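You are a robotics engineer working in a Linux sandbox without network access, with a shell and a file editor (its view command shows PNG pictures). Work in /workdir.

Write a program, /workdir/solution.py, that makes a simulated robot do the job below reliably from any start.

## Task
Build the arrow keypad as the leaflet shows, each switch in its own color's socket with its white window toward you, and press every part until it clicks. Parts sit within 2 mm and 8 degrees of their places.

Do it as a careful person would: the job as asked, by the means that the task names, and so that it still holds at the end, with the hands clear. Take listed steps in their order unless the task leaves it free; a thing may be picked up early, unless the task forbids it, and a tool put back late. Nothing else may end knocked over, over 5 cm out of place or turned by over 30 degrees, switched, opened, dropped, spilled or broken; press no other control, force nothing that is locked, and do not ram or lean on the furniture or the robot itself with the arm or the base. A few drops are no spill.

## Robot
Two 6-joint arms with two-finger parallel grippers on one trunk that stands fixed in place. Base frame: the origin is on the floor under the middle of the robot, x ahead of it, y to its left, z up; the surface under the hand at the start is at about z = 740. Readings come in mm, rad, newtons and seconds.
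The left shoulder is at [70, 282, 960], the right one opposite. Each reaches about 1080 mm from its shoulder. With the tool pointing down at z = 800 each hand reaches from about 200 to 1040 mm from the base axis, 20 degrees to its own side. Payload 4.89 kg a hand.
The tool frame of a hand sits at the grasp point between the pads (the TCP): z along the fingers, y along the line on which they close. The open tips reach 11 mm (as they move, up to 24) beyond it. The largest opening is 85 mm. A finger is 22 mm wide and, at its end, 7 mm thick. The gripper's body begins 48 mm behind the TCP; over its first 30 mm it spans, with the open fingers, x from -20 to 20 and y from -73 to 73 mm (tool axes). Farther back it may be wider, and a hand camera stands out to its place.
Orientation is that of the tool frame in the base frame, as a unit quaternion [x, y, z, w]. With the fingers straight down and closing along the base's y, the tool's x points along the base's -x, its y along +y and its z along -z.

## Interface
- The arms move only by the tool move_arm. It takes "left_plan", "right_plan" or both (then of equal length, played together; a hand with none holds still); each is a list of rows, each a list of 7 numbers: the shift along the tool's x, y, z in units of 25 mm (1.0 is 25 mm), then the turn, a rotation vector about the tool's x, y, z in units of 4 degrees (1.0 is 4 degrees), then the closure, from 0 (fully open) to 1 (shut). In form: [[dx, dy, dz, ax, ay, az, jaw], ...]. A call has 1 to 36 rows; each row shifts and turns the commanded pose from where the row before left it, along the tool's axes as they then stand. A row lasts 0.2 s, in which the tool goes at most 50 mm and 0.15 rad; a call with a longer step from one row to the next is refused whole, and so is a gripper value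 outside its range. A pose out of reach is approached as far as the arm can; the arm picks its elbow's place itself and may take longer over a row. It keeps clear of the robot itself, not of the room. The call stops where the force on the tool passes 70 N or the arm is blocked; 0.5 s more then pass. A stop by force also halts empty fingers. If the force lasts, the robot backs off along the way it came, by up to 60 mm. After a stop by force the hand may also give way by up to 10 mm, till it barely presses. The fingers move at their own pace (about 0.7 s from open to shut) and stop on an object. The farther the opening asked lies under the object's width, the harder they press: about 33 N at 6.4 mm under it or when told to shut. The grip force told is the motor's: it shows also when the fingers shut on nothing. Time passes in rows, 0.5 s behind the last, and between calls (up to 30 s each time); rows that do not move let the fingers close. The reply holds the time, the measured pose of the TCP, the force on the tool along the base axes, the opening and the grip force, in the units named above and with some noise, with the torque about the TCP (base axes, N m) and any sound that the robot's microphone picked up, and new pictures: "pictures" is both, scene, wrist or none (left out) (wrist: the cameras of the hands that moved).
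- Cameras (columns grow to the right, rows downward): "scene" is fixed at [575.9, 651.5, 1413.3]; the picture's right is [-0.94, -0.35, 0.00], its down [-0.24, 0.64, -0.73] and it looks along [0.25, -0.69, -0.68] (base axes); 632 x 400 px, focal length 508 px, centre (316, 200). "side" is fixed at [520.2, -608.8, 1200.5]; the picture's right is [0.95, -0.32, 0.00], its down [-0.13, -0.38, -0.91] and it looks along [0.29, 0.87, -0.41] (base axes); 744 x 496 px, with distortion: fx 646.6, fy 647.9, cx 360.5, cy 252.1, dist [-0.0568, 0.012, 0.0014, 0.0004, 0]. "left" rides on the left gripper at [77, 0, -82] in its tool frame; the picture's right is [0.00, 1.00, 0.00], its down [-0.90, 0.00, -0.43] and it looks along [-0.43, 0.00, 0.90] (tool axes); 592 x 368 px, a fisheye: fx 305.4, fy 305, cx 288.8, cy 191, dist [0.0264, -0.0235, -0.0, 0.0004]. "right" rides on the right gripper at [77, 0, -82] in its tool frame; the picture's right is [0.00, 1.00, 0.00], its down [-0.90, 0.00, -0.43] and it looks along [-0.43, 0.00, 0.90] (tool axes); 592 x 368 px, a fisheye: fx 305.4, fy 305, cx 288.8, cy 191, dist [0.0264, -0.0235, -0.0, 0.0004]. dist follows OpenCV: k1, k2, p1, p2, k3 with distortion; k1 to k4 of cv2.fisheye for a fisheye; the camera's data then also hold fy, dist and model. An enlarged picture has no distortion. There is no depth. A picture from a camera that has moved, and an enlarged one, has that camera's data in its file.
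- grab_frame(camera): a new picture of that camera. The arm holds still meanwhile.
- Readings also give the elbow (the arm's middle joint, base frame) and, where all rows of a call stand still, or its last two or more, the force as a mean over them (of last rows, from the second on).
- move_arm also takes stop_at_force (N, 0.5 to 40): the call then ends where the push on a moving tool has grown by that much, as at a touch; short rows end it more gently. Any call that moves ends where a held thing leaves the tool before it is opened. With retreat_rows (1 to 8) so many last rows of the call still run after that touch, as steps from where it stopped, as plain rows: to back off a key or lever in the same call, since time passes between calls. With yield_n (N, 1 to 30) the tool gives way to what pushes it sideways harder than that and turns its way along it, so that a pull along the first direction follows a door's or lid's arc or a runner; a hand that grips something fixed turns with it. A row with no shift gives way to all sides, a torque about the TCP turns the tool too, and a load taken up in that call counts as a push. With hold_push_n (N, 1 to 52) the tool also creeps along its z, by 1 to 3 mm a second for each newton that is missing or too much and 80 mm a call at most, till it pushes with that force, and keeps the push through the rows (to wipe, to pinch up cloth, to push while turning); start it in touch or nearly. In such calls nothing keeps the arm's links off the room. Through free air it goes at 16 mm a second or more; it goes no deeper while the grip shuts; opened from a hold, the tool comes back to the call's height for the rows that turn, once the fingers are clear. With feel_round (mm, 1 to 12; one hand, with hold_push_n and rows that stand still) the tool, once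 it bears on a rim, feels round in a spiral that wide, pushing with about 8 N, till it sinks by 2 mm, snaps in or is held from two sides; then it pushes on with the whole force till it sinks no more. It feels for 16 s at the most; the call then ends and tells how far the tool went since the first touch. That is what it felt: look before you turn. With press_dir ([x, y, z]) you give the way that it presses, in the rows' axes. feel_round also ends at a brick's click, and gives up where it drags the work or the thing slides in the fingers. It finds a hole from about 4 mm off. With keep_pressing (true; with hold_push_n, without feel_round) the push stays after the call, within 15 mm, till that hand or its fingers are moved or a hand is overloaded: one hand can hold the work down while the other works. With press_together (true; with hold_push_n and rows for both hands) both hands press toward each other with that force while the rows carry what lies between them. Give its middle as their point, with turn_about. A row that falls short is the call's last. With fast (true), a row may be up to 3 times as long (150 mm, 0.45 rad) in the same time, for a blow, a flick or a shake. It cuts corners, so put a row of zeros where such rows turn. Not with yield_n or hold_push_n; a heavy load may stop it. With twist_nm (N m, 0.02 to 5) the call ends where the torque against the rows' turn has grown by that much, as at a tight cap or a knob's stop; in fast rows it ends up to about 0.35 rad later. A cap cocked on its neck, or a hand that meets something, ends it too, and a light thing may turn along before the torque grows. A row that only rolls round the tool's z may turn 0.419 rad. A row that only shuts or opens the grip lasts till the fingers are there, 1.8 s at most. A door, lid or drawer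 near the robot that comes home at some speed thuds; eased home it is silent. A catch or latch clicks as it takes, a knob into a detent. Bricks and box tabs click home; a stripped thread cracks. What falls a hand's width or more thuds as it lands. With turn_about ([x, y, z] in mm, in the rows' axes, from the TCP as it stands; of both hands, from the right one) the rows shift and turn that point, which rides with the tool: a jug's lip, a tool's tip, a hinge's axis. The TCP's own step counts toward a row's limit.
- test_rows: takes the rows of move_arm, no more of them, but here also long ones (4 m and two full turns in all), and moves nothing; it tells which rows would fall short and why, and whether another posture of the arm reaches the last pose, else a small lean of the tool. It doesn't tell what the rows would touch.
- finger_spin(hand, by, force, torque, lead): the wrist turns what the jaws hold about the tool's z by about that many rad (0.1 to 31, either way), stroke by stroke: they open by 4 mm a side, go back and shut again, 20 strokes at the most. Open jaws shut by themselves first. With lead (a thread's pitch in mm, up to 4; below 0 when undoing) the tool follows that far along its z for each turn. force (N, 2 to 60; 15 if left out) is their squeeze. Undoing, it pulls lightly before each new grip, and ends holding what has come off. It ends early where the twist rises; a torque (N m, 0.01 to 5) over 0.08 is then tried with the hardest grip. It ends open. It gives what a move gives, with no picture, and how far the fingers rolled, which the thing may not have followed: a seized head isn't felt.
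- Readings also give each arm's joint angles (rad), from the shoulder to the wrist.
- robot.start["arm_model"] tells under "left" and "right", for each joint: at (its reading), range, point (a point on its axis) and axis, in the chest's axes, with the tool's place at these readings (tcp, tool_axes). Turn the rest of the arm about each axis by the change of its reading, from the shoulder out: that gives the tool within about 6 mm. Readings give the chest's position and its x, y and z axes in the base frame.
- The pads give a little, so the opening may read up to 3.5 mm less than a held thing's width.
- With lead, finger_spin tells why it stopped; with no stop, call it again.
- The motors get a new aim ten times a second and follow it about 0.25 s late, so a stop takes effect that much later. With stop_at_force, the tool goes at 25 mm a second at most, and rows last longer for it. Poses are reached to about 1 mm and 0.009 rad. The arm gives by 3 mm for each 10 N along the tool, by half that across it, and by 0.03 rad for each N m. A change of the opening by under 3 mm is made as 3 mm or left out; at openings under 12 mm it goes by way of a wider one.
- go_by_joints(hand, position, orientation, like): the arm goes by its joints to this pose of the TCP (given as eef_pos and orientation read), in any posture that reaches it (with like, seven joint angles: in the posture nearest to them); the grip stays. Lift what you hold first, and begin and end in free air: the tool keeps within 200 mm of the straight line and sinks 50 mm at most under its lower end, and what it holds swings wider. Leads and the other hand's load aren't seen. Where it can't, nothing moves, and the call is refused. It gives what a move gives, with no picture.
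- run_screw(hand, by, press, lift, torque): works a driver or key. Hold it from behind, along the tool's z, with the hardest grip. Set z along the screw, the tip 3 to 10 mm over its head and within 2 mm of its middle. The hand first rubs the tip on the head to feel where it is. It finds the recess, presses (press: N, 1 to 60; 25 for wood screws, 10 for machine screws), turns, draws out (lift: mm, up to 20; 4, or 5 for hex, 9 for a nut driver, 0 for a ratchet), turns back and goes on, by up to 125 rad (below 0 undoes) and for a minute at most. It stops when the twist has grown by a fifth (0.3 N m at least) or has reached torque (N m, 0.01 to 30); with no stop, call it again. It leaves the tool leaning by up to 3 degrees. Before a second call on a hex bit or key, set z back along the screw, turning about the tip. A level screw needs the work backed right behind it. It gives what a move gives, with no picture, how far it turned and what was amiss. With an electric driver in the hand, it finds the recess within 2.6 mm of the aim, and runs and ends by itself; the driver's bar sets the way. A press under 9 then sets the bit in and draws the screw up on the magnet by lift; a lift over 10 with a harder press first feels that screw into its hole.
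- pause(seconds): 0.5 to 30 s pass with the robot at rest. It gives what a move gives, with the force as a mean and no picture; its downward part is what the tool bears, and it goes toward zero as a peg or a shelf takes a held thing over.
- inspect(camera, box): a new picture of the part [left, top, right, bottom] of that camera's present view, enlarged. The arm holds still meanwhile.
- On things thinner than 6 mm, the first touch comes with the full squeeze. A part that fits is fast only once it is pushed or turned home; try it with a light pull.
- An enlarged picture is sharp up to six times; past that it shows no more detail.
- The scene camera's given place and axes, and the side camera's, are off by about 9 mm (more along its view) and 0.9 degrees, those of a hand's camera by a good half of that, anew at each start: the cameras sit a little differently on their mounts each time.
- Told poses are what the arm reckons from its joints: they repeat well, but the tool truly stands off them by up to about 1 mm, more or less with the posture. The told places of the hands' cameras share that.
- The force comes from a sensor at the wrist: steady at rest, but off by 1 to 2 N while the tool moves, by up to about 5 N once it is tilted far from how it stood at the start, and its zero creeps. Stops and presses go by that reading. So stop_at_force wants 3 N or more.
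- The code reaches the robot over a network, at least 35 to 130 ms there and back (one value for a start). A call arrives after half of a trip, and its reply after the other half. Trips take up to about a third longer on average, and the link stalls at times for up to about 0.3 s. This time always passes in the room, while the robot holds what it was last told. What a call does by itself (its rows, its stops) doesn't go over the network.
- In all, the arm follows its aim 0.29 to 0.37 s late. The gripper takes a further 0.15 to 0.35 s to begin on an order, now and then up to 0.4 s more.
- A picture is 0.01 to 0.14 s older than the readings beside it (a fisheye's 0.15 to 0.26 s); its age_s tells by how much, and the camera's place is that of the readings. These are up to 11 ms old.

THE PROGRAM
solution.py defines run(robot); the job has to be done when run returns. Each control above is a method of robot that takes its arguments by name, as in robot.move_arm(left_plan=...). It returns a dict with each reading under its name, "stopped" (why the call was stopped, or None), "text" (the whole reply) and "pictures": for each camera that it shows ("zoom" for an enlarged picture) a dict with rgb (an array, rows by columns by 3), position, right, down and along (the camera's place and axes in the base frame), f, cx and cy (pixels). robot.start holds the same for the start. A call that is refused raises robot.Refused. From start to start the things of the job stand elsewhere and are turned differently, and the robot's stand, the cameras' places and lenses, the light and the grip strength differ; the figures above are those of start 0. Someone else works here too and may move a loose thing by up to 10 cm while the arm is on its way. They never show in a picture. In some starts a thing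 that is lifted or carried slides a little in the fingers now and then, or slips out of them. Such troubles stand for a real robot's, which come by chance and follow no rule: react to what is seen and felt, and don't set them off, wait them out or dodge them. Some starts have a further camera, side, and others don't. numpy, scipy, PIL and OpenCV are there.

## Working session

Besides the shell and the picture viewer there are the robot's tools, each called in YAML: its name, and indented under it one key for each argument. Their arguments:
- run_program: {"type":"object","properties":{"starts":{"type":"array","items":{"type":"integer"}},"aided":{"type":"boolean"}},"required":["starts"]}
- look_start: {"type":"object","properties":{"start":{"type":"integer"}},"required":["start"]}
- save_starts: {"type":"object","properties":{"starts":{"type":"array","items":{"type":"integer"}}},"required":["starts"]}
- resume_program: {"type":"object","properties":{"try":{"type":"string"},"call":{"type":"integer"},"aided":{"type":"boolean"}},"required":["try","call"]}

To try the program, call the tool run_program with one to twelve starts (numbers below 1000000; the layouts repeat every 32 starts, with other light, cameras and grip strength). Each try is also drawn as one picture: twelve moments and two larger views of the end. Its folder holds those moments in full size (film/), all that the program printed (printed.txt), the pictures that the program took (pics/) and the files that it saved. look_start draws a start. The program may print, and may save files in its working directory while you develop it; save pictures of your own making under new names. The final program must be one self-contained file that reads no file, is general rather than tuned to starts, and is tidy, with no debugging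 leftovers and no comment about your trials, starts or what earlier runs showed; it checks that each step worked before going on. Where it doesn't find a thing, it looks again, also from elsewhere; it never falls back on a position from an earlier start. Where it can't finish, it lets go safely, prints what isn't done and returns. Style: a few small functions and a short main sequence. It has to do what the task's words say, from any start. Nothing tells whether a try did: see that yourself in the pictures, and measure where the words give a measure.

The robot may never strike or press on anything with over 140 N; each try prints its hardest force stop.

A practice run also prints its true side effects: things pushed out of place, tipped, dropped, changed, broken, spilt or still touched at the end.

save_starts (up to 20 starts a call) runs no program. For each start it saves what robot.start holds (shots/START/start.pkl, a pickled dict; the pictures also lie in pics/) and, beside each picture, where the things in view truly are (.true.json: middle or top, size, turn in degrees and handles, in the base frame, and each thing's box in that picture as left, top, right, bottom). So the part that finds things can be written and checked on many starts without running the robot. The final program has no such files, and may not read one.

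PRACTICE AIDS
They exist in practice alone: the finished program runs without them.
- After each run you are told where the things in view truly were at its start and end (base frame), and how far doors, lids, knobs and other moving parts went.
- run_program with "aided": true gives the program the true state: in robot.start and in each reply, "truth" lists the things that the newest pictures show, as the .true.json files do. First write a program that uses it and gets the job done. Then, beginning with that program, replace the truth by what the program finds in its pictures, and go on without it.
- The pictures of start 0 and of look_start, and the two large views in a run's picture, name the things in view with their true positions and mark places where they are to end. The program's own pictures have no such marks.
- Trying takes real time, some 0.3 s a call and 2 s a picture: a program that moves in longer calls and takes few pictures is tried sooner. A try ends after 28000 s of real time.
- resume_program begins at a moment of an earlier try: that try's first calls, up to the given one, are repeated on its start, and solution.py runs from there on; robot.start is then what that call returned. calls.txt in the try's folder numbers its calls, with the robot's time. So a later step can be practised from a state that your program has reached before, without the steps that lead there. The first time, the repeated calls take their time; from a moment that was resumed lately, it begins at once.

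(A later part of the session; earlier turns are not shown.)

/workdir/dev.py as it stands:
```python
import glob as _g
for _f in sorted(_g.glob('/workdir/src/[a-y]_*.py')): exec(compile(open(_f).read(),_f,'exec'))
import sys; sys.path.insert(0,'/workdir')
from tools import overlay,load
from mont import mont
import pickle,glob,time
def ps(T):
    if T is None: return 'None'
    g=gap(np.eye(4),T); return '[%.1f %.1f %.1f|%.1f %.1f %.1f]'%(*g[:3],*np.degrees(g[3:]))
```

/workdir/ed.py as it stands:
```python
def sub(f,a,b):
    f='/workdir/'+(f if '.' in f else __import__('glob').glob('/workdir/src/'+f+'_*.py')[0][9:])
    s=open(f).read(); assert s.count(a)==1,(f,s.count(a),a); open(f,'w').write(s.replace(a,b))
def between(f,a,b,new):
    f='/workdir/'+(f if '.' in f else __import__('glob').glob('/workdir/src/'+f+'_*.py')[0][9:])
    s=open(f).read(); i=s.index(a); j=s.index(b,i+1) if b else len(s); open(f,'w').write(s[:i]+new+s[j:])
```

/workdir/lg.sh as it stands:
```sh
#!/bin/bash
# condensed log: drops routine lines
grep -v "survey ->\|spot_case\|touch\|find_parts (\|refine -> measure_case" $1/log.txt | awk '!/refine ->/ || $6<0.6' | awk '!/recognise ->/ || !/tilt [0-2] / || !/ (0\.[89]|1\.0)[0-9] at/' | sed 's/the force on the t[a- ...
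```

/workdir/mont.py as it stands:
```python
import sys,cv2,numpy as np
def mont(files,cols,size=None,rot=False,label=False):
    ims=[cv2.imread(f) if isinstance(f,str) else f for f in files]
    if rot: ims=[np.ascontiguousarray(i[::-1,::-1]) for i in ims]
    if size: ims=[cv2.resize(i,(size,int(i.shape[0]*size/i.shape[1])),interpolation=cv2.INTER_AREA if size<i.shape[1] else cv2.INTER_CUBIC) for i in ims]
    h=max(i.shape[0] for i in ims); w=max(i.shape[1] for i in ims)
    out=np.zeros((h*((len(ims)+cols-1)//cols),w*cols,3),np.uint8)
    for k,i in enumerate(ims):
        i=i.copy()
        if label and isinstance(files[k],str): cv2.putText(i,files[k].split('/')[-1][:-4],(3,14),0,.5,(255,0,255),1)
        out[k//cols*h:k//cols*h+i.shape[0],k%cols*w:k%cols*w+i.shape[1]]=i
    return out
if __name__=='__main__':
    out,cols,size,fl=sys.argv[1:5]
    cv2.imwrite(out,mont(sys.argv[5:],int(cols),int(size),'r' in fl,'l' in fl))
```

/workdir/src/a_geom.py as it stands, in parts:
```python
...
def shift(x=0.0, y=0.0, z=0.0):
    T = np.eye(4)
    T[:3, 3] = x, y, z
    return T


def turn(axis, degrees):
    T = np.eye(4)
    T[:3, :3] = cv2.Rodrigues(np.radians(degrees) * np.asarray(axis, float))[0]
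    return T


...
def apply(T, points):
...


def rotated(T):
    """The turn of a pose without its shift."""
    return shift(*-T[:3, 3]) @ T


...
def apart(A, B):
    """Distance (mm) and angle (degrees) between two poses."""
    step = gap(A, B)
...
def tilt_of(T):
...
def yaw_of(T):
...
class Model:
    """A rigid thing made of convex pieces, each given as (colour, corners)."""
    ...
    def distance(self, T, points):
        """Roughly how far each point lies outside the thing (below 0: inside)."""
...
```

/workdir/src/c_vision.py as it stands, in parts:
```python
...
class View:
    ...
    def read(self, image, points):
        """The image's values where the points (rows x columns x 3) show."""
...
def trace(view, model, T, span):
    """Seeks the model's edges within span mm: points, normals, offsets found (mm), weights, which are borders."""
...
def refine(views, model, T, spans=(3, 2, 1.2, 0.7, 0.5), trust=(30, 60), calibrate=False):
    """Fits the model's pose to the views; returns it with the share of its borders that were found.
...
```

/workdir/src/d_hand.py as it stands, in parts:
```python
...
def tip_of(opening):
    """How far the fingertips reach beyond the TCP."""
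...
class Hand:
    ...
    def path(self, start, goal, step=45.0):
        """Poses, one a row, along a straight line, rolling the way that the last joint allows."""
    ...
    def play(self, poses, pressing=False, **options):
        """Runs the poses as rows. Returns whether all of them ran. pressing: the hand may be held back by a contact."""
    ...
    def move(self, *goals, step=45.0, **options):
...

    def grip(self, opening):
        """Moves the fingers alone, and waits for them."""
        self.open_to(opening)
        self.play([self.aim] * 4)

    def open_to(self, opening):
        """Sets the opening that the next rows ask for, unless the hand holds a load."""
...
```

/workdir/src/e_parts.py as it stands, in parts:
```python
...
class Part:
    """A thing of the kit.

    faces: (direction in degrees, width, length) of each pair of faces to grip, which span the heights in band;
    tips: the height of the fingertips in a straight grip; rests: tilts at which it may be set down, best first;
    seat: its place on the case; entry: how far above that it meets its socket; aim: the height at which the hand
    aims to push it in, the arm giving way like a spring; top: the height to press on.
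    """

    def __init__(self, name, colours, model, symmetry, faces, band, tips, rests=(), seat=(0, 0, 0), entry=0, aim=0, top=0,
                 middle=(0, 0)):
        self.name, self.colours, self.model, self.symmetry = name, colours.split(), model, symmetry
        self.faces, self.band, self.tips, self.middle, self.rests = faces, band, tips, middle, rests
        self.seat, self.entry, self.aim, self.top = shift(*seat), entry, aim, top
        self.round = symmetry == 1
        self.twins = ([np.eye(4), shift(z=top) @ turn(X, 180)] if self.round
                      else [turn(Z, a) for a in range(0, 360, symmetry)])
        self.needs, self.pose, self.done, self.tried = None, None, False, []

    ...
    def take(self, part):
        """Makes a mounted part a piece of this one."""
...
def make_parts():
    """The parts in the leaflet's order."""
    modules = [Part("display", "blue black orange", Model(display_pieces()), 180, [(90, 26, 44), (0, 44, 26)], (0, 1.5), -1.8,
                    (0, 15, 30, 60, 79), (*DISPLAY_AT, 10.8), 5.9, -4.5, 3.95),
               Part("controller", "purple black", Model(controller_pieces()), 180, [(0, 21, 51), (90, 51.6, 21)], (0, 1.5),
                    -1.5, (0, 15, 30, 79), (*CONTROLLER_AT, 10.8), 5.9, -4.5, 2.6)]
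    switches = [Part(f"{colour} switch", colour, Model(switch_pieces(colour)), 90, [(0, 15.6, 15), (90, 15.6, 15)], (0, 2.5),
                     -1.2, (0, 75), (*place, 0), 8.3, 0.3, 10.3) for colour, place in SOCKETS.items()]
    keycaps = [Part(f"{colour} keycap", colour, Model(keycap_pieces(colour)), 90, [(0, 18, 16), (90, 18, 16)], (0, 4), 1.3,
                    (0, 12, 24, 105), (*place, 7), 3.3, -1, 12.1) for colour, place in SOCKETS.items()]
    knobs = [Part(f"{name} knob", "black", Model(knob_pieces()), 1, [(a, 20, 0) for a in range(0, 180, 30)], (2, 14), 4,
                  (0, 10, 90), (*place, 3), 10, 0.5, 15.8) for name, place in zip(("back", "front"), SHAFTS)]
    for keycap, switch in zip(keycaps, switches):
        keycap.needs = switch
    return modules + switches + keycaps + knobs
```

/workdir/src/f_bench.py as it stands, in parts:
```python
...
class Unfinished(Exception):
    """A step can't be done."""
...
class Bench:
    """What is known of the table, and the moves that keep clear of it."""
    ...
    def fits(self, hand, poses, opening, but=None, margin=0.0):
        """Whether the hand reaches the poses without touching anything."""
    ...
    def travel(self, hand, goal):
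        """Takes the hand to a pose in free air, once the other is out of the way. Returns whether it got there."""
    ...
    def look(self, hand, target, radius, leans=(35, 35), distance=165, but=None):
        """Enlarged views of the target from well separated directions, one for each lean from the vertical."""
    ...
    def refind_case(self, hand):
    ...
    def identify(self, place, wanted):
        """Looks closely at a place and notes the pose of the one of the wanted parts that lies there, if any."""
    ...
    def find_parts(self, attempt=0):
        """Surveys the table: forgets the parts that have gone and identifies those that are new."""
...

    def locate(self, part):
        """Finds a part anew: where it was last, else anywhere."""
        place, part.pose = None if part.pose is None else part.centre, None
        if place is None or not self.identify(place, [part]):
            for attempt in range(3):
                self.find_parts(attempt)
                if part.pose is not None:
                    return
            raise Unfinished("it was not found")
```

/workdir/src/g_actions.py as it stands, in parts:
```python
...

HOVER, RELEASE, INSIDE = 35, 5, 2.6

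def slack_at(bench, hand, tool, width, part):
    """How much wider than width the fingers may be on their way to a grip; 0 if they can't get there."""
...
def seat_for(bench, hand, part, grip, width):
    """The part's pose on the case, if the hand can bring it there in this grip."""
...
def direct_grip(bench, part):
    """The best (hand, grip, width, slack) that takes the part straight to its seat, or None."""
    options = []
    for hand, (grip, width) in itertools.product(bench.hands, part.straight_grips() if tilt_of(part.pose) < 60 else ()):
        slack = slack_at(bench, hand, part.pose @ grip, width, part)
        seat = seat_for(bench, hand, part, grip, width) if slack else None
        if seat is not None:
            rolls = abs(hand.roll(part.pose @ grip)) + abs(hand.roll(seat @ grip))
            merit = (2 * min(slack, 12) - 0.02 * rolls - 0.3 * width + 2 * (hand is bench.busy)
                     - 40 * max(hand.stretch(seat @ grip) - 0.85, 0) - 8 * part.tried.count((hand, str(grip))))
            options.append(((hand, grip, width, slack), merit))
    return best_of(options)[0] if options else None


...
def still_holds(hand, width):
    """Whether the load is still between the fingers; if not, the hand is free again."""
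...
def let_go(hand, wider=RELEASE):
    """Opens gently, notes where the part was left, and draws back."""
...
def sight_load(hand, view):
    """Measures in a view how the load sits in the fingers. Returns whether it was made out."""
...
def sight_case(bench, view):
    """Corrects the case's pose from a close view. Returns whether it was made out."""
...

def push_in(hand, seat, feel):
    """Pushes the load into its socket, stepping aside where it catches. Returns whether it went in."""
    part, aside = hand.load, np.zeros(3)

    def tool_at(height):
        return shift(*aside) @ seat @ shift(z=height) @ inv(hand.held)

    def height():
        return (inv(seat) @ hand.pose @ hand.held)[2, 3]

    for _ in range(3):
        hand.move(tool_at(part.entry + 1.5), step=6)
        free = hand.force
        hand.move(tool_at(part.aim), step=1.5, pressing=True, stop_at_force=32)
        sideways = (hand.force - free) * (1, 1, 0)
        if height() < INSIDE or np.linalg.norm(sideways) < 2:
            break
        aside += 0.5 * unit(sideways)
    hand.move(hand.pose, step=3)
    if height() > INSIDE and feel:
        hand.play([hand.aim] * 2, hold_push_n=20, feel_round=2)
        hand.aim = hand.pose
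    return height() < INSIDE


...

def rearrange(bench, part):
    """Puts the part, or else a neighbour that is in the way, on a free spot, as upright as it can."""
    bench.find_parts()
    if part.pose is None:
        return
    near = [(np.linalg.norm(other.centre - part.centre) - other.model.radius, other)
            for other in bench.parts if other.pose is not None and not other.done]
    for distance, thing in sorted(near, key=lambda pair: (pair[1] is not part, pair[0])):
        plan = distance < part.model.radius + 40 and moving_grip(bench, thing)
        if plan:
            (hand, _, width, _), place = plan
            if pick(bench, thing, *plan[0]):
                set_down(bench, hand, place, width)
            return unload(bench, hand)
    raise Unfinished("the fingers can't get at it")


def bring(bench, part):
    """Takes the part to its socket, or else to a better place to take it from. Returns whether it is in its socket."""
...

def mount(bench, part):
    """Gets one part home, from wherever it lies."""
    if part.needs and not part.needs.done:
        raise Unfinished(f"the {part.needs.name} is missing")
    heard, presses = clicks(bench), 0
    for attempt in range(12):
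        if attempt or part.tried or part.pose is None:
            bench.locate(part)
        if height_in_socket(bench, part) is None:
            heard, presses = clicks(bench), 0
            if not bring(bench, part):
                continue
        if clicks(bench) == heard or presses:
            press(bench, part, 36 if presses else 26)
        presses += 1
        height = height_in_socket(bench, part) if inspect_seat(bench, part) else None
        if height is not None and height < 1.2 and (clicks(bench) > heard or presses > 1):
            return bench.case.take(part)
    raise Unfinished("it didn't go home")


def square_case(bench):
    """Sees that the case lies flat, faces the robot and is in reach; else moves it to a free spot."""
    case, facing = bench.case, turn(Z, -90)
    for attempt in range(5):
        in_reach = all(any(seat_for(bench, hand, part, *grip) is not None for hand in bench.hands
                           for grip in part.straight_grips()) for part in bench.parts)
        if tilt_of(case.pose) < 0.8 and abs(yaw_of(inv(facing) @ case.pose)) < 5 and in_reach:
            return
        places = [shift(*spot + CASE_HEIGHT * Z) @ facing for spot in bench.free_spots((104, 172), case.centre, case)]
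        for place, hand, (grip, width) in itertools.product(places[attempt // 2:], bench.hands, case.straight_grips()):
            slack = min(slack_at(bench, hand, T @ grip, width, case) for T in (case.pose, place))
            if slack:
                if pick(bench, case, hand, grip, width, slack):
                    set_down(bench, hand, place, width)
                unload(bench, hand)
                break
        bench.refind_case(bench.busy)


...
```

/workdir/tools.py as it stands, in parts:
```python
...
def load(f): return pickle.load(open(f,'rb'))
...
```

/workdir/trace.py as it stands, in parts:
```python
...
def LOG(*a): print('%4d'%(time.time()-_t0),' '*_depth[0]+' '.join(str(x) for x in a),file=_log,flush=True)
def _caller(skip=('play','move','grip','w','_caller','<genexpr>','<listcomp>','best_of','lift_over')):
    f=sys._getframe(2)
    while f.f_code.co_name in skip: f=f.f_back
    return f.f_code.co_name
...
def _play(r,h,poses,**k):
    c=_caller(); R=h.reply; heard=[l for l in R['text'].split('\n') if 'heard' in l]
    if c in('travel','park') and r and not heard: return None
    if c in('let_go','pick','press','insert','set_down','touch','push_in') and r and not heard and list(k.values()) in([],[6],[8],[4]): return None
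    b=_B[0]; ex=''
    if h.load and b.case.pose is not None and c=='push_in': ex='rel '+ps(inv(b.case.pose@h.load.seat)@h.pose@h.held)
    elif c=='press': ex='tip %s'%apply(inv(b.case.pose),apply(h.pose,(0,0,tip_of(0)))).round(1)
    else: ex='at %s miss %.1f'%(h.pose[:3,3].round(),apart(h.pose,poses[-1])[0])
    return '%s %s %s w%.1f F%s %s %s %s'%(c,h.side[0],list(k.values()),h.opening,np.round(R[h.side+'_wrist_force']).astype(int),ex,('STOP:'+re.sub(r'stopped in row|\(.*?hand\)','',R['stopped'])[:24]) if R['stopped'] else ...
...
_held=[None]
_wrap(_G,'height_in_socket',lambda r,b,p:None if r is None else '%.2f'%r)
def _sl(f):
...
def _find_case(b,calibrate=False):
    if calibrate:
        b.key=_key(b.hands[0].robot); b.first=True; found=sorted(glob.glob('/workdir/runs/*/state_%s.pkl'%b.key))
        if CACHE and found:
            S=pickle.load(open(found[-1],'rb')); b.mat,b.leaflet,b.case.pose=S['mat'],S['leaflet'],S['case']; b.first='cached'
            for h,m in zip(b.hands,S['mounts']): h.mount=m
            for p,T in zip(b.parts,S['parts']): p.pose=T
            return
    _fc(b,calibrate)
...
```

```bash
cd /workdir; cat > /tmp/e.py <<'EOF'
import sys; sys.path.insert(0,'/workdir')
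from ed import *
sub('d','''    def grip(self, opening):''','''    def push(self, force, wiggle=0.0):
        """Presses along the tool's z with a force, while circling with a radius of wiggle mm."""
        circle = [self.aim @ shift(wiggle * np.cos(a), wiggle * np.sin(a)) for a in np.linspace(0, 4 * np.pi, 10)]
        self.play(circle + [self.aim] * 3, hold_push_n=force)
        self.aim = self.pose

    def grip(self, opening):''')
sub('e','''    seat: its place on the case; entry: how far above that it meets its socket; aim: the height at which the hand
    aims to push it in, the arm giving way like a spring; top: the height to press on.''','''    seat: its place on the case; heights: how far above that it meets its socket, how far the hand guides it, and
    where it is safely in; top: the height of the face to press on.''')
sub('e','''rests=(), seat=(0, 0, 0), entry=0, aim=0, top=0,
                 middle=(0, 0)):''','''rests=(), seat=(0, 0, 0),
                 heights=(0, 0, 0), top=0, middle=(0, 0)):''')
sub('e','''self.seat, self.entry, self.aim, self.top = shift(*seat), entry, aim, top''','''self.seat, (self.entry, self.guided, self.inside), self.top = shift(*seat), heights, top''')
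sub('e','10.8), 5.9, -4.5, 3.95)','10.8), (5.9, 4.5, 1.2), 3.95)')
sub('e','10.8), 5.9, -4.5, 2.6)','10.8), (5.9, 4.5, 1.2), 2.6)')
sub('e','0), 8.3, 0.3, 10.3)','0), (8.3, 0.3, 3), 10.3)')
sub('e','7), 3.3, -1, 12.1)','7), (3.3, -1, 2.2), 12.1)')
sub('e','3), 10, 0.5, 15.8)','3), (10, 0.5, 4), 15.8)')
sub('g','HOVER, RELEASE, INSIDE = 35, 5, 2.6','HOVER, RELEASE, WIDEST_FIRM_GRIP = 35, 5, 50')
sub('g','''        slack = slack_at(bench, hand, part.pose @ grip, width, part)
        seat = seat_for''','''        slack = width < WIDEST_FIRM_GRIP and slack_at(bench, hand, part.pose @ grip, width, part)
        seat = seat_for''')
between('g','def push_in(','def rearrange(','''def push_in(hand, seat):
    """Pushes the load into its socket, wiggling it where it catches. Returns whether it has entered."""
    part, heard = hand.load, hand.clicks

    def height():
        return (inv(seat) @ hand.pose @ hand.held)[2, 3]

    hand.move(seat @ shift(z=part.entry + 1.5) @ inv(hand.held), step=6)
    hand.move(seat @ shift(z=part.guided) @ inv(hand.held), step=1.5, pressing=True, stop_at_force=20)
    hand.move(hand.pose, step=3)
    for wiggle in (0, 0.7, 1.4):
        if hand.clicks == heard and part.inside < height() < part.entry + 2:
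            hand.push(23, wiggle)
    return hand.clicks > heard or height() < max(part.inside, 0.55 * part.entry if part.guided > part.inside else 0)


def insert(bench, hand, width):
    """Guides the load into its socket and lets go. Returns whether it is in."""
    part = hand.load
    for attempt in range(4):
        seat = seat_for(bench, hand, part, inv(hand.held), width)
        arrived = seat is not None and bench.travel(hand, seat @ shift(z=part.entry + 11) @ inv(hand.held))
        if not (still_holds(hand, width) and arrived):
            return False
        view, held, on_case = bench.view(hand, apply(seat, 10 * Z), 55), hand.held, inv(bench.case.pose) @ seat
        sight_load(hand, view)
        if not sight_case(bench, view):
            bench.refind_case(hand)
        elif max(apart(held, hand.held)) < 3 or attempt:
            if push_in(hand, bench.case.pose @ on_case) and still_holds(hand, width):
                let_go(hand)
                return True
            hand.move(hand.aim @ shift(z=-14), step=7)
    return False


def press(bench, part, firmly):
    """Presses the part in its socket with the closed fingertips; firmly: harder, wiggling, and on its high end."""
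    size = np.ptp(part.model.corners[:, :2], axis=0)
    ends = [shift(*side * 0.3 * size * (size > 40)) for side in (-1, 1)]
    spot = max((part.pose @ end for end in ends), key=lambda T: T[2, 3]) if firmly and tilt_of(part.pose) > 2 else part.pose
    spot = shift(*apply(spot, part.top * Z) + tip_of(0) * Z) @ rotated(bench.case.pose)
    tops = [(hand, spot @ turn(Z, spin) @ DOWN) for hand in bench.hands for spin in range(0, 360, 90)]
    tops = [(hand, top) for hand, top in tops if bench.fits(hand, [top @ shift(z=1), top @ shift(z=-HOVER)], 0, part)]
    if tops:
        hand, top = min(tops, key=lambda option: (option[0] is not bench.busy, apart(option[0].aim, option[1])[1]))
        hand.open_to(0)
        if bench.travel(hand, top @ shift(z=-15)):
            hand.move(top @ shift(z=-0.5), step=8, stop_at_force=6)
            hand.push(*(36, 0.8) if firmly else (26, 0))
        hand.move(top @ shift(z=-HOVER), step=15)


def height_in_socket(bench, part):
    """How far the part's highest end stands above its seat; infinite if it isn't in its socket the right way round."""
    T = inv(bench.case.pose @ part.seat) @ part.pose
    if np.hypot(*T[:2, 3]) < 2.5 and tilt_of(T) < 12 and (part.round or abs(yaw_of(T)) < 8) and T[2, 3] < part.entry:
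        return T[2, 3] + 0.5 * part.model.radius * np.sin(np.radians(tilt_of(T)))
    return np.inf


def looks_seated(bench, part):
    """Whether a close look shows the part on its seat."""
    views = bench.look(bench.busy, part.centre, 50, (35,), but=part)
    if not views or not sight_case(bench, views[0]):
        return False
    seat = bench.case.pose @ part.seat @ turn(Z, part.round * yaw_of(inv(bench.case.pose) @ part.pose))
    part.pose, found = refine(views, part.model, seat, (3, 2, 1.2, 0.7, 0.5), ((0.1, 0.1, 3), 1))
    return found > 0.4 and height_in_socket(bench, part) < 1.5


def clicks(bench):
    return sum(hand.clicks for hand in bench.hands)


''')
between('g','def mount(','def square_case(','''def mount(bench, part):
    """Gets one part home, from wherever it lies."""
    if part.needs and not part.needs.done:
        raise Unfinished(f"the {part.needs.name} is missing")
    heard, presses = clicks(bench), 0
    for attempt in range(14):
        if attempt or part.tried or part.pose is None:
            bench.locate(part)
        height = height_in_socket(bench, part)
        if (height < 1.5 and clicks(bench) > heard) or (height < 0.8 and presses > 1):
            return bench.case.take(part)
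        if np.isinf(height) or presses > 3:
            heard, presses = clicks(bench), 0
            if not bring(bench, part):
                continue
        if clicks(bench) == heard or presses:
            press(bench, part, presses > 0)
        presses += 1
        if clicks(bench) > heard and looks_seated(bench, part):
            return bench.case.take(part)
    raise Unfinished("it didn't go home")


''')
between('f','    def locate(',None,'''    def locate(self, part):
        """Finds a part anew: where it was last, else anywhere. If it lies on the case, the case is measured too."""
        place, part.pose = None if part.pose is None else part.centre, None
        if place is not None:
            self.identify(place, [part])
        for attempt in range(3):
            if part.pose is None:
                self.find_parts(attempt)
        if part.pose is None:
            raise Unfinished("it was not found")
        if self.case.model.distance(self.case.pose, [part.centre - 18 * Z, part.centre - 5 * Z]).min() < 4:
            self.refind_case(self.busy)


''')
sub('trace.py',"lambda r,b,p:None if r is None else '%.2f'%r)","lambda r,b,p:None if np.isinf(r) else '%.2f'%r)")
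sub('trace.py',"'<listcomp>',","'<listcomp>','push',")
sub('trace.py',"list(k.values()) in([],[6],[8],[4])","list(k.values()) in([],[6],[8],[4]) and 'hold_push_n' not in k")
EOF
python3 /tmp/e.py; sed -i 's/runs\/NNN//' lg.sh; cat > solution.py <<'EOF'
LIMIT, CACHE, ONLY = 1700, False, None
exec(open('/workdir/dev.py').read())
exec(open('/workdir/trace.py').read())
EOF
python3 -c "
LIMIT=1
exec(open('dev.py').read()); print(make_parts()[0].inside)"; grep -n "def push_in" -A16 src/g_actions.py | tail -4
```

```text
1.2
200-    return hand.clicks > heard or height() < max(part.inside, 0.55 * part.entry if part.guided > part.inside else 0)
201-
202-
203-def insert(bench, hand, width):
```

```bash
cd /workdir; python3 - <<'EOF'
from ed import *
sub('g',"return hand.clicks > heard or height() < max(part.inside, 0.55 * part.entry if part.guided > part.inside else 0)","return hand.clicks > heard or height() < part.entry - 1")
EOF
ls runs/017_start1 | grep -v "^k0" ; cat runs/017_start1/printed.txt | head; rm -rf runs/01[67]*/pics
```

```text
calls.txt
film
film.png
k100_sight_load.jpg
k100_sight_load.pkl
k101_sight_case.jpg
k101_sight_case.pkl
k102_sight_load.jpg
k102_sight_load.pkl
k103_sight_case.jpg
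k103_sight_case.pkl
k104_sight_load.jpg
k104_sight_load.pkl
k105_sight_case.jpg
k105_sight_case.pkl
k106_sight_load.jpg
k106_sight_load.pkl
k107_sight_case.jpg
k107_sight_case.pkl
k108_sight_load.jpg
k108_sight_load.pkl
k109_sight_case.jpg
k109_sight_case.pkl
k110_sight_load.jpg
k110_sight_load.pkl
k111_sight_case.jpg
k111_sight_case.pkl
k112_sight_case.jpg
k112_sight_case.pkl
k113_inspect_seat.jpg
k113_inspect_seat.pkl
log.txt
pics
printed.txt
solution.py
Not done: blue switch, red switch, yellow switch, green switch, blue keycap, red keycap, yellow keycap, green keycap, back knob, front knob
```

run_program:
  starts: [0,2,4,5,6,7,9,10]

```text
start 0: the program ran to its end; ended at 1452 s after 605 calls; force stops 0; side effects: none; picture: runs/018_start0/film.png
truly, at the start (base frame, mm): keypad case middle [755.0, 30.0, 766.0], turned -90.0 degrees; purple controller module middle [730.0, -95.0, 757.0], turned -132.0 degrees; display module middle [811.0, -145.0, 756.0], turned -95.0 degrees; blue key switch middle [781.0, 268.0, 749.0], turned 90.0 degrees; red key switch middle [864.0, 33.0, 759.0], turned -15.0 degrees; yellow key switch middle [584.0, 136.0, 749.0], turned 109.0 degrees; green key switch middle [896.0, 0.0, 748.0], turned -5.0 degrees; blue keycap middle [618.0, 150.0, 748.0], turned -153.0 degrees; red keycap middle [836.0, 89.0, 756.0], turned 13.0 degrees; yellow keycap middle [834.0, 237.0, 756.0], turned -49.0 degrees; green keycap middle [754.0, 305.0, 746.0], turned -61.0 degrees; knurled knob middle [666.0, 153.0, 758.0], turned 173.0 degrees; knurled knob middle [894.0, -92.0, 750.0], turned -88.0 degrees; blue usb lead middle [690.0, 390.0, 743.0]; blue usb plug middle [792.0, 358.0, 745.0], turned -90.0 degrees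; blue usb plug middle [792.0, 422.0, 745.0], turned -90.0 degrees
truly, at the end (base frame, mm): keypad case middle [756.0, 30.0, 766.0], turned -90.0 degrees; purple controller module middle [757.0, 90.0, 779.0], turned -90.0 degrees; display module middle [787.0, 32.0, 779.0], turned -90.0 degrees; blue key switch middle [726.0, 18.0, 771.0], turned -90.0 degrees; red key switch middle [748.0, 18.0, 771.0], turned -90.0 degrees; yellow key switch middle [726.0, 40.0, 771.0], turned -90.0 degrees; green key switch middle [726.0, -4.0, 771.0], turned -90.0 degrees; blue keycap middle [726.0, 18.0, 783.0], turned -90.0 degrees; red keycap middle [748.0, 18.0, 783.0], turned -91.0 degrees; yellow keycap middle [726.0, 40.0, 783.0], turned -89.0 degrees; green keycap middle [726.0, -4.0, 783.0], turned -90.0 degrees; knurled knob middle [744.0, -34.0, 781.0], turned 143.0 degrees; knurled knob middle [784.0, -34.0, 781.0], turned 15.0 degrees; green audio lead middle [690.0, 520.0, 743.0]
The keypad is built.

start 2: the program ran to its end; ended at 1022 s after 428 calls; force stops 0; side effects: none; picture: runs/018_start2/film.png
truly, at the start (base frame, mm): keypad case middle [786.0, -42.0, 766.0], turned -15.0 degrees; purple controller module middle [634.0, -153.0, 756.0], turned 85.0 degrees; display module middle [785.0, -210.0, 756.0], turned -90.0 degrees; blue key switch middle [721.0, -197.0, 759.0], turned -164.0 degrees; red key switch middle [664.0, 108.0, 759.0], turned -169.0 degrees; yellow key switch middle [647.0, -205.0, 759.0], turned -126.0 degrees; green key switch middle [828.0, 212.0, 749.0], turned 88.0 degrees; blue keycap middle [656.0, -36.0, 756.0], turned -144.0 degrees; red keycap middle [810.0, 94.0, 756.0], turned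 -48.0 degrees; yellow keycap middle [604.0, 67.0, 746.0], turned 121.0 degrees; green keycap middle [890.0, 166.0, 748.0], turned 171.0 degrees; knurled knob middle [586.0, 141.0, 748.0], turned 158.0 degrees; knurled knob middle [858.0, -182.0, 758.0], turned -95.0 degrees; blue serial card middle [683.0, -292.0, 781.0], turned 180.0 degrees; red processor card middle [715.0, -292.0, 781.0], turned 180.0 degrees; white video card middle [747.0, -292.0, 781.0], turned 180.0 degrees
truly, at the end (base frame, mm): keypad case middle [496.0, -60.0, 756.0], turned -90.0 degrees; purple controller module middle [496.0, 0.0, 769.0], turned -90.0 degrees; display module middle [527.0, -57.0, 769.0], turned -90.0 degrees; blue key switch middle [466.0, -72.0, 761.0], turned -90.0 degrees; red key switch middle [488.0, -72.0, 761.0], turned -90.0 degrees; yellow key switch middle [465.0, -50.0, 761.0], turned -90.0 degrees; green key switch middle [466.0, -94.0, 761.0], turned -90.0 degrees; blue keycap middle [466.0, -72.0, 773.0], turned -90.0 degrees; red keycap middle [488.0, -72.0, 773.0], turned -90.0 degrees; yellow keycap middle [465.0, -50.0, 773.0], turned -91.0 degrees; green keycap middle [890.0, 166.0, 748.0], turned 171.0 degrees; knurled knob middle [484.0, -124.0, 771.0], turned 128.0 degrees; knurled knob middle [524.0, -123.0, 771.0], turned -96.0 degrees
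The green keycap is not mounted: the fingers can't get at it.
Not done: green keycap

start 4: the program ran to its end; ended at 1030 s after 442 calls; force stops 0; side effects: none; picture: runs/018_start4/film.png
truly, at the start (base frame, mm): keypad case middle [605.0, -1.0, 762.0], turned 71.0 degrees; purple controller module middle [546.0, -160.0, 747.0], turned -138.0 degrees; display module middle [851.0, -114.0, 756.0], turned -178.0 degrees; blue key switch middle [792.0, 2.0, 759.0], turned 32.0 degrees; red key switch middle [852.0, 71.0, 759.0], turned 159.0 degrees; yellow key switch middle [773.0, 250.0, 749.0], turned -139.0 degrees; green key switch middle [897.0, -54.0, 748.0], turned 62.0 degrees; blue keycap middle [810.0, 84.0, 756.0], turned 115.0 degrees; red keycap middle [784.0, -57.0, 756.0], turned -103.0 degrees; yellow keycap middle [873.0, 162.0, 756.0], turned -113.0 degrees; green keycap middle [728.0, 37.0, 756.0], turned -55.0 degrees; knurled knob middle [745.0, -181.0, 758.0], turned 42.0 degrees; knurled knob middle [670.0, -197.0, 758.0], turned 59.0 degrees; blue serial card middle [683.0, -292.0, 781.0], turned 180.0 degrees; red processor card middle [715.0, -292.0, 781.0], turned 180.0 degrees; white video card middle [747.0, -292.0, 781.0], turned 180.0 degrees
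truly, at the end (base frame, mm): keypad case middle [539.0, 30.0, 756.0], turned -90.0 degrees; purple controller module middle [539.0, 90.0, 769.0], turned -90.0 degrees; display module middle [570.0, 32.0, 769.0], turned -90.0 degrees; blue key switch middle [509.0, 18.0, 761.0], turned -90.0 degrees; red key switch middle [531.0, 18.0, 761.0], turned -90.0 degrees; yellow key switch middle [509.0, 40.0, 761.0], turned -90.0 degrees; green key switch middle [509.0, -4.0, 761.0], turned -90.0 degrees; blue keycap middle [509.0, 18.0, 773.0], turned -90.0 degrees; red keycap middle [531.0, 18.0, 773.0], turned -90.0 degrees; yellow keycap middle [509.0, 40.0, 773.0], turned -90.0 degrees; green keycap middle [509.0, -4.0, 773.0], turned -90.0 degrees; knurled knob middle [567.0, -34.0, 771.0], turned 73.0 degrees; knurled knob middle [527.0, -34.0, 771.0], turned 89.0 degrees
The keypad is built.

start 5: the program ran to its end; ended at 1274 s after 508 calls; force stops 0; side effects: none; picture: runs/018_start5/film.png
truly, at the start (base frame, mm): keypad case middle [795.0, -52.0, 766.0], turned 93.0 degrees; purple controller module middle [594.0, -52.0, 747.0], turned 12.0 degrees; display module middle [736.0, -253.0, 756.0], turned -125.0 degrees; blue key switch middle [714.0, -177.0, 759.0], turned -47.0 degrees; red key switch middle [907.0, 18.0, 759.0], turned 118.0 degrees; yellow key switch middle [902.0, -183.0, 759.0], turned -167.0 degrees; green key switch middle [901.0, 142.0, 759.0], turned 154.0 degrees; blue keycap middle [650.0, 177.0, 746.0], turned 19.0 degrees; red keycap middle [711.0, 186.0, 746.0], turned 147.0 degrees; yellow keycap middle [654.0, -10.0, 746.0], turned 50.0 degrees; green keycap middle [698.0, 93.0, 756.0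], turned 42.0 degrees; knurled knob middle [811.0, 67.0, 758.0], turned -24.0 degrees; knurled knob middle [936.0, -257.0, 752.0], turned -93.0 degrees; blue usb lead middle [740.0, 290.0, 743.0]; blue usb plug middle [842.0, 258.0, 745.0], turned -90.0 degrees; blue serial card middle [733.0, -342.0, 781.0], turned 180.0 degrees
truly, at the end (base frame, mm): keypad case middle [517.0, -227.0, 756.0], turned -90.0 degrees; purple controller module middle [518.0, -167.0, 769.0], turned -90.0 degrees; display module middle [548.0, -225.0, 769.0], turned -90.0 degrees; blue key switch middle [487.0, -239.0, 761.0], turned -90.0 degrees; red key switch middle [509.0, -239.0, 761.0], turned -90.0 degrees; yellow key switch middle [487.0, -217.0, 761.0], turned -90.0 degrees; green key switch middle [487.0, -261.0, 761.0], turned -91.0 degrees; blue keycap middle [487.0, -239.0, 773.0], turned -90.0 degrees; red keycap middle [509.0, -239.0, 773.0], turned -90.0 degrees; yellow keycap middle [487.0, -217.0, 773.0], turned -90.0 degrees; green keycap middle [487.0, -261.0, 773.0], turned -91.0 degrees; knurled knob middle [505.0, -291.0, 771.0], turned -53.0 degrees; knurled knob middle [545.0, -291.0, 771.0], turned 13.0 degrees
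The keypad is built.

start 6: the program ran to its end; ended at 876 s after 373 calls; force stops 0; side effects: none; picture: runs/018_start6/film.png
truly, at the start (base frame, mm): keypad case middle [836.0, -60.0, 766.0], turned 162.0 degrees; purple controller module middle [691.0, -202.0, 757.0], turned -138.0 degrees; display module middle [802.0, -183.0, 756.0], turned -28.0 degrees; blue key switch middle [836.0, 119.0, 759.0], turned -5.0 degrees; red key switch middle [700.0, 17.0, 759.0], turned 93.0 degrees; yellow key switch middle [865.0, 78.0, 759.0], turned 121.0 degrees; green key switch middle [708.0, 65.0, 759.0], turned 160.0 degrees; blue keycap middle [908.0, -177.0, 756.0], turned -56.0 degrees; red keycap middle [669.0, -19.0, 746.0], turned 6.0 degrees; yellow keycap middle [594.0, 58.0, 746.0], turned -80.0 degrees; green keycap middle [814.0, 199.0, 746.0], turned -68.0 degrees; knurled knob middle [906.0, -244.0, 758.0], turned -138.0 degrees; knurled knob middle [690.0, -127.0, 758.0], turned -48.0 degrees; blue usb lead middle [740.0, 290.0, 743.0]; blue usb plug middle [842.0, 258.0, 745.0], turned -90.0 degrees; blue serial card middle [733.0, -342.0, 781.0], turned 180.0 degrees
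truly, at the end (base frame, mm): keypad case middle [539.0, -174.0, 756.0], turned -90.0 degrees; purple controller module middle [539.0, -114.0, 769.0], turned -90.0 degrees; display module middle [570.0, -172.0, 769.0], turned -90.0 degrees; blue key switch middle [509.0, -186.0, 761.0], turned -90.0 degrees; red key switch middle [531.0, -186.0, 761.0], turned -90.0 degrees; yellow key switch middle [509.0, -164.0, 761.0], turned -90.0 degrees; green key switch middle [509.0, -208.0, 761.0], turned -90.0 degrees; blue keycap middle [509.0, -186.0, 773.0], turned -90.0 degrees; red keycap middle [531.0, -186.0, 773.0], turned -90.0 degrees; yellow keycap middle [509.0, -164.0, 773.0], turned -90.0 degrees; green keycap middle [509.0, -208.0, 773.0], turned -90.0 degrees; knurled knob middle [567.0, -238.0, 771.0], turned -168.0 degrees; knurled knob middle [527.0, -238.0, 771.0], turned -48.0 degrees
The keypad is built.

start 7: the program ran to its end; ended at 1045 s after 447 calls; force stops 0; side effects: none; picture: runs/018_start7/film.png
truly, at the start (base frame, mm): keypad case middle [723.0, -59.0, 766.0], turned -88.0 degrees; purple controller module middle [815.0, -47.0, 757.0], turned -167.0 degrees; display module middle [632.0, -272.0, 756.0], turned 177.0 degrees; blue key switch middle [836.0, 33.0, 749.0], turned -7.0 degrees; red key switch middle [485.0, 79.0, 749.0], turned 128.0 degrees; yellow key switch middle [619.0, -47.0, 759.0], turned -85.0 degrees; green key switch middle [603.0, 8.0, 759.0], turned 80.0 degrees; blue keycap middle [823.0, 123.0, 756.0], turned -121.0 degrees; red keycap middle [579.0, -98.0, 753.0], turned 57.0 degrees; yellow keycap middle [564.0, -7.0, 746.0], turned -89.0 degrees; green keycap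 middle [623.0, 119.0, 756.0], turned -118.0 degrees; knurled knob middle [618.0, -170.0, 758.0], turned -73.0 degrees; knurled knob middle [811.0, -243.0, 758.0], turned -126.0 degrees; blue serial card middle [633.0, -342.0, 781.0], turned 180.0 degrees; red processor card middle [665.0, -342.0, 781.0], turned 180.0 degrees; white video card middle [697.0, -342.0, 781.0], turned 180.0 degrees
truly, at the end (base frame, mm): keypad case middle [724.0, -59.0, 766.0], turned -88.0 degrees; purple controller module middle [722.0, 1.0, 779.0], turned -88.0 degrees; display module middle [755.0, -56.0, 779.0], turned -88.0 degrees; blue key switch middle [694.0, -72.0, 771.0], turned -88.0 degrees; red key switch middle [716.0, -72.0, 771.0], turned -88.0 degrees; yellow key switch middle [693.0, -50.0, 771.0], turned -88.0 degrees; green key switch middle [695.0, -94.0, 771.0], turned -88.0 degrees; blue keycap middle [694.0, -72.0, 783.0], turned -88.0 degrees; red keycap middle [716.0, -72.0, 783.0], turned -88.0 degrees; yellow keycap middle [693.0, -50.0, 783.0], turned -89.0 degrees; green keycap middle [695.0, -94.0, 783.0], turned -88.0 degrees; knurled knob middle [714.0, -124.0, 781.0], turned -71.0 degrees; knurled knob middle [754.0, -122.0, 781.0], turned -155.0 degrees; card cage middle [690.0, -520.0, 798.0], turned -90.0 degrees; green audio lead middle [640.0, 420.0, 743.0]; blue serial card middle [633.0, -342.0, 781.0], turned 180.0 degrees
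The keypad is built.

start 9: the program ran to its end; ended at 1879 s after 764 calls; force stops 0; side effects: none; picture: runs/018_start9/film.png
truly, at the start (base frame, mm): keypad case middle [705.0, -20.0, 766.0], turned -90.0 degrees; purple controller module middle [601.0, -177.0, 757.0], turned 42.0 degrees; display module middle [749.0, -164.0, 756.0], turned 81.0 degrees; blue key switch middle [616.0, 123.0, 759.0], turned 134.0 degrees; red key switch middle [702.0, 235.0, 749.0], turned 169.0 degrees; yellow key switch middle [530.0, -60.0, 749.0], turned -157.0 degrees; green key switch middle [712.0, -128.0, 759.0], turned -3.0 degrees; blue keycap middle [662.0, 268.0, 746.0], turned 56.0 degrees; red keycap middle [566.0, 198.0, 746.0], turned 134.0 degrees; yellow keycap middle [803.0, 19.0, 756.0], turned 43.0 degrees; green keycap middle [575.0, 85.0, 751.0], turned 67.0 degrees; knurled knob middle [823.0, -111.0, 758.0], turned 44.0 degrees; knurled knob middle [599.0, -7.0, 758.0], turned -47.0 degrees; red processor card middle [665.0, -292.0, 781.0], turned 180.0 degrees; white video card middle [697.0, -292.0, 781.0], turned 180.0 degrees; yellow clock card middle [729.0, -292.0, 781.0], turned 180.0 degrees
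truly, at the end (base frame, mm): keypad case middle [677.0, -13.0, 766.0], turned -92.0 degrees; purple controller module middle [679.0, 47.0, 779.0], turned -92.0 degrees; display module middle [708.0, -11.0, 779.0], turned -92.0 degrees; blue key switch middle [646.0, -24.0, 771.0], turned -91.0 degrees; red key switch middle [668.0, -24.0, 771.0], turned -91.0 degrees; yellow key switch middle [647.0, -2.0, 771.0], turned -92.0 degrees; green key switch middle [646.0, -46.0, 771.0], turned -92.0 degrees; blue keycap middle [646.0, -24.0, 783.0], turned -92.0 degrees; red keycap middle [563.0, 192.0, 746.0], turned -150.0 degrees; yellow keycap middle [647.0, -2.0, 783.0], turned -92.0 degrees; green keycap middle [646.0, -46.0, 783.0], turned -91.0 degrees; knurled knob middle [703.0, -77.0, 781.0], turned 43.0 degrees; knurled knob middle [663.0, -76.0, 781.0], turned -49.0 degrees; green audio lead middle [640.0, 470.0, 743.0]; card cage middle [690.0, -470.0, 798.0], turned -90.0 degrees
The red keycap is not mounted: it didn't go home.
Not done: red keycap

start 10: the program ran to its end; ended at 1714 s after 696 calls; force stops 0; side effects: none; picture: runs/018_start10/film.png
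truly, at the start (base frame, mm): keypad case middle [805.0, -70.0, 766.0], turned -90.0 degrees; purple controller module middle [759.0, -244.0, 757.0], turned 147.0 degrees; display module middle [603.0, -42.0, 746.0], turned 120.0 degrees; blue key switch middle [835.0, 178.0, 749.0], turned -178.0 degrees; red key switch middle [720.0, 198.0, 749.0], turned 49.0 degrees; yellow key switch middle [701.0, -17.0, 759.0], turned 101.0 degrees; green key switch middle [811.0, 139.0, 759.0], turned -124.0 degrees; blue keycap middle [844.0, 65.0, 756.0], turned 57.0 degrees; red keycap middle [955.0, -63.0, 746.0], turned 176.0 degrees; yellow keycap middle [770.0, 202.0, 746.0], turned 70.0 degrees; green keycap middle [705.0, 126.0, 756.0], turned -119.0 degrees; knurled knob middle [899.0, -228.0, 758.0], turned 82.0 degrees; knurled knob middle [703.0, -269.0, 758.0], turned -35.0 degrees; blue serial card middle [733.0, -342.0, 781.0], turned 180.0 degrees; red processor card middle [765.0, -342.0, 781.0], turned 180.0 degrees; white video card middle [797.0, -342.0, 781.0], turned 180.0 degrees
truly, at the end (base frame, mm): keypad case middle [806.0, -70.0, 766.0], turned -90.0 degrees; purple controller module middle [806.0, -10.0, 779.0], turned -90.0 degrees; display module middle [837.0, -68.0, 779.0], turned -90.0 degrees; blue key switch middle [776.0, -82.0, 771.0], turned -90.0 degrees; red key switch middle [798.0, -82.0, 771.0], turned -90.0 degrees; yellow key switch middle [776.0, -60.0, 771.0], turned -90.0 degrees; green key switch middle [776.0, -104.0, 771.0], turned -90.0 degrees; blue keycap middle [776.0, -82.0, 783.0], turned -90.0 degrees; red keycap middle [664.0, -66.0, 746.0], turned -150.0 degrees; yellow keycap middle [776.0, -60.0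, 783.0], turned -89.0 degrees; green keycap middle [776.0, -104.0, 783.0], turned -90.0 degrees; knurled knob middle [834.0, -134.0, 781.0], turned 82.0 degrees; knurled knob middle [794.0, -134.0, 781.0], turned -5.0 degrees
The red keycap is not mounted: it didn't go home.
Not done: red keycap
```

```bash
cd /workdir; for s in 9 10; do echo "== $s"; ./lg.sh runs/018_start$s 130 | awk '/==== red keycap/{p=1} /==== yellow keycap/{p=0} p' | head -42; done; echo == 2; ./lg.sh runs/018_start2 130 | awk '/==== green keycap/{p=1} /==== back/{p=0} p'
```

```text
== 9
 501 mount ==== red keycap
 520  find_parts -> mat [705.6 -20.2 750.0|0.0 -0.0 -0.0] leaflet [152.4 -1.7 -10.0|-0.0 0.0 0.0] missing []
 521  moving_grip -> red keycap ok
 521  pick red keycap left w18 slack 18 lean 6 roll -142
 532  pick -> w18.0
 532  set_down [562. 192. 740.] tilt 0 lean 6
 541   set_down l [3] w18.0 F[0 0 1] at [564. 192. 765.] miss 1.4 STOP: 9 : force 
 545  locate red keycap
 566  find_parts -> mat [705.6 -19.6 750.0|0.0 -0.0 -0.0] leaflet [152.4 1.7 -10.0|-0.0 0.0 0.0] missing []
 567  moving_grip -> red keycap ok
 567  pick red keycap left w18 slack 18 lean 0 roll -10
 578  pick -> w18.0
 578  set_down [562. 192. 740.] tilt 0 lean 0
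 585   set_down l [3] w18.0 F[0 0 1] at [563. 192. 766.] miss 1.3 STOP: 8 : force 
 587  locate red keycap
 611  find_parts -> mat [705.7 -19.7 750.0|0.0 -0.0 -0.0] leaflet [152.3 1.8 -10.0|-0.0 0.0 0.0] missing []
 611  moving_grip -> red keycap ok
 611  pick red keycap right w18 slack 18 lean 0 roll 41
 620  pick -> w18.0
 620  set_down [562. 192. 740.] tilt 0 lean 0
 627   set_down r [3] w18.0 F[0 1 1] at [560. 192. 766.] miss 1.4 STOP: 8 : force 
 630  locate red keycap
 659  find_parts -> mat [705.3 -19.9 750.0|0.0 -0.0 -0.0] leaflet [152.7 -2.0 -10.0|-0.0 0.0 0.0] missing []
 660  moving_grip -> red keycap ok
 660  pick red keycap left w18 slack 12 lean 0 roll 140
 672  pick -> w18.0
 672  set_down [562. 192. 740.] tilt 0 lean 0
 682   set_down l [3] w18.0 F[0 0 2] at [562. 192. 766.] miss 1.5 STOP: 9 : force 
 685  locate red keycap
 708  find_parts -> mat [705.4 -19.8 750.0|0.0 -0.0 0.0] leaflet [152.6 1.7 -10.0|-0.0 0.0 -0.0] missing []
 708  moving_grip -> red keycap ok
 708  pick red keycap right w18 slack 18 lean 0 roll 40
 717  pick -> w18.0
 717  set_down [562. 192. 740.] tilt 0 lean 0
 724   set_down r [3] w18.0 F[0 1 0] at [562. 193. 766.] miss 1.6 STOP: 9 : force 
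 727  locate red keycap
 754  find_parts -> mat [705.6 -20.5 750.0|0.0 -0.0 -0.0] leaflet [152.4 -1.4 -10.0|-0.0 0.0 0.0] missing []
 755  moving_grip -> red keycap ok
 755  pick red keycap left w18 slack 12 lean 0 roll 141
 767  pick -> w18.0
 767  set_down [562. 192. 740.] tilt 0 lean 0
 778   set_down l [3] w18.0 F[0 0 1] at [562. 192. 766.] miss 1.6 STOP: 8 : force 
== 10
 444 mount ==== red keycap
 461  find_parts -> mat [806.0 -68.3 750.0|0.0 -0.0 -0.1] leaflet [160.0 2.7 -10.0|-0.0 0.0 0.1] missing []
 462  moving_grip -> red keycap ok
 462  pick red keycap right w18 slack 18 lean 36 roll -162
 472  pick -> w18.1
 472  set_down [659. -69. 750.] tilt 105 lean 39
 482   set_down r [3] w18.1 F[ 1  0 -1] at [650. -74. 766.] miss 1.4 STOP: 10 : force 
 485  locate red keycap
 492   recognise -> red keycap 0.85 at [664. -65. 748.] tilt 105 yaw 30 of 1 k057
 511  find_parts -> mat [806.1 -68.2 750.0|0.0 -0.0 -0.0] leaflet [157.9 -1.6 -10.0|-0.0 0.0 0.0] missing []
 511  moving_grip -> red keycap ok
 511  pick red keycap right w18 slack 5 lean 33 roll -7
 525  pick -> w18.1
 525  set_down [662. -67. 744.] tilt 24 lean 48
 529   held change [-0.1 0.3 -0.3|-0.3 0.4 -1.6] True
 533   set_down r [3] w18.1 F[ 1  0 -1] at [649. -75. 764.] miss 2.3 STOP: 8 : force 
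 536  locate red keycap
 560  find_parts -> mat [806.4 -68.2 750.0|0.0 -0.0 -0.1] leaflet [157.6 -1.6 -10.0|-0.0 0.0 0.1] missing []
 560  moving_grip -> red keycap ok
 560  pick red keycap right w18 slack 5 lean 0 roll 165
 572  pick -> w18.1
 572  set_down [664. -66. 740.] tilt 0 lean 0
 583   set_down r [3] w18.1 F[ 1 -1  0] at [665. -66. 765.] miss 0.8 STOP: 8 : force 
 585  locate red keycap
 610  find_parts -> mat [806.3 -68.3 750.0|0.0 -0.0 -0.1] leaflet [159.7 2.6 -10.0|-0.0 0.0 0.1] missing []
 611  moving_grip -> red keycap ok
 611  pick red keycap left w18 slack 8 lean 0 roll -59
 619  pick -> w18.1
 619  set_down [664. -66. 740.] tilt 0 lean 0
 627   set_down l [3] w18.1 F[0 0 0] at [664. -66. 765.] miss 0.3  
 629  locate red keycap
 659  find_parts -> mat [805.5 -68.2 750.0|0.0 -0.0 -0.1] leaflet [158.5 -1.5 -10.0|-0.0 0.0 0.1] missing []
 660  moving_grip -> red keycap ok
 660  pick red keycap right w18 slack 5 lean 6 roll 51
 672  pick -> w18.1
 672  set_down [664. -66. 740.] tilt 0 lean 6
 680   set_down r [3] w18.1 F[ 1 -1  0] at [663. -66. 766.] miss 1.8 STOP: 9 : force 
 682  locate red keycap
 706  find_parts -> mat [806.0 -68.1 750.0|0.0 -0.0 -0.1] leaflet [158.1 -1.6 -10.0|-0.0 0.0 0.1] missing []
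 706  moving_grip -> red keycap ok
 706  pick red keycap left w18 slack 8 lean 0 roll 121
 716  pick -> w18.1
== 2
 683 mount ==== green keycap
 701  find_parts -> mat [755.4 -19.3 750.0|0.0 -0.0 0.0] leaflet [172.6 1.2 -10.0|-0.0 0.0 3.0] missing []
 702  moving_grip -> green keycap none
```

```bash
cd /workdir; ls shots | head -40 | tr '\n' ' '; cat tools.py | head -40; cat > off.py <<'EOF'
# offline reconstruction of the bench from a kept view
import os; os.environ['OMP_NUM_THREADS']='1'
exec(open('/workdir/dev.py').read())
class FakeRobot:
    def __init__(s,n): s.start=pickle.load(open('/workdir/shots/%d/start.pkl'%(n%32),'rb'))
def bench_at(run,k):
    n=int(run.split('start')[1]); b=Bench(FakeRobot(n))
    S=pickle.load(open(glob.glob(run+'/state_*.pkl')[0],'rb')); b.mat,b.leaflet=S['mat'],S['leaflet']
    D,items,extra=pickle.load(open(glob.glob(run+'/k%03d_*.pkl'%k)[0],'rb'))
    def same(p,q): return len(p)==len(q) and all(a[0]==c[0] and np.allclose(a[1],c[1]) for a,c in zip(p,q))
    for pieces,T in D[-1][3][2:]+items:
        if len(pieces)>=len(b.case.model.pieces) and pieces[0][0]=='white': b.case.model,b.case.pose=Model(pieces,1.5),T; continue
        for p in b.parts[::-1]:
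            if same(p.model.pieces,pieces) and p.pose is None: p.pose=T; break
    b.busy=b.hands[0]
    return b
def P(b,name): return next(p for p in b.parts if p.name==name)
EOF
ls runs/018_start9/k*rec_red* | tail -3;  ls runs/018_start2/k*rec_green*
```

```text
0 1 10 11 12 13 14 15 16 17 18 19 2 20 21 22 23 24 25 26 27 28 29 3 30 31 4 5 6 7 8 9 import numpy as np,cv2,pickle,glob
def overlay(ns,view,items,span=None):
    im=np.ascontiguousarray(view.rgb[...,::-1].astype(np.uint8))
    im=(255*(im/255.)**.75).astype(np.uint8)
    for model,T in items:
        P=model.outline(T,view.eye)[0]
        if not len(P): continue
        sh=view.shows(P)
        for (u,v),s in zip(ns['project'](view.lens,view.camera,P),sh):
            if abs(u)<5000 and abs(v)<5000: cv2.circle(im,(int(round(u*8)),int(round(v*8))),8,(255,0,255) if s else (128,128,128),-1,cv2.LINE_AA,3)
    return im
def load(f): return pickle.load(open(f,'rb'))
from scipy.spatial.transform import Rotation as _R
def loadp(f):
    p=load(f); C=np.column_stack([p[k] for k in ('right','down','along')])
    R=C@np.column_stack([[0,1,0],[-.9028,0,-.4301],[-.4301,0,.9028]]).T
    p['told']=p['position']; p['position']=p['tcp']+R@[77,0,-82]; p['R']=_R.from_matrix(R).as_matrix()
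    return p
runs/018_start9/k119_rec_red_keycap.pkl
runs/018_start9/k123_rec_red_keycap.jpg
runs/018_start9/k123_rec_red_keycap.pkl
runs/018_start2/k016_rec_green_switch.jpg
runs/018_start2/k016_rec_green_switch.pkl
runs/018_start2/k017_rec_green_keycap.jpg
runs/018_start2/k017_rec_green_keycap.pkl
runs/018_start2/k057_rec_green_switch.jpg
runs/018_start2/k057_rec_green_switch.pkl
```

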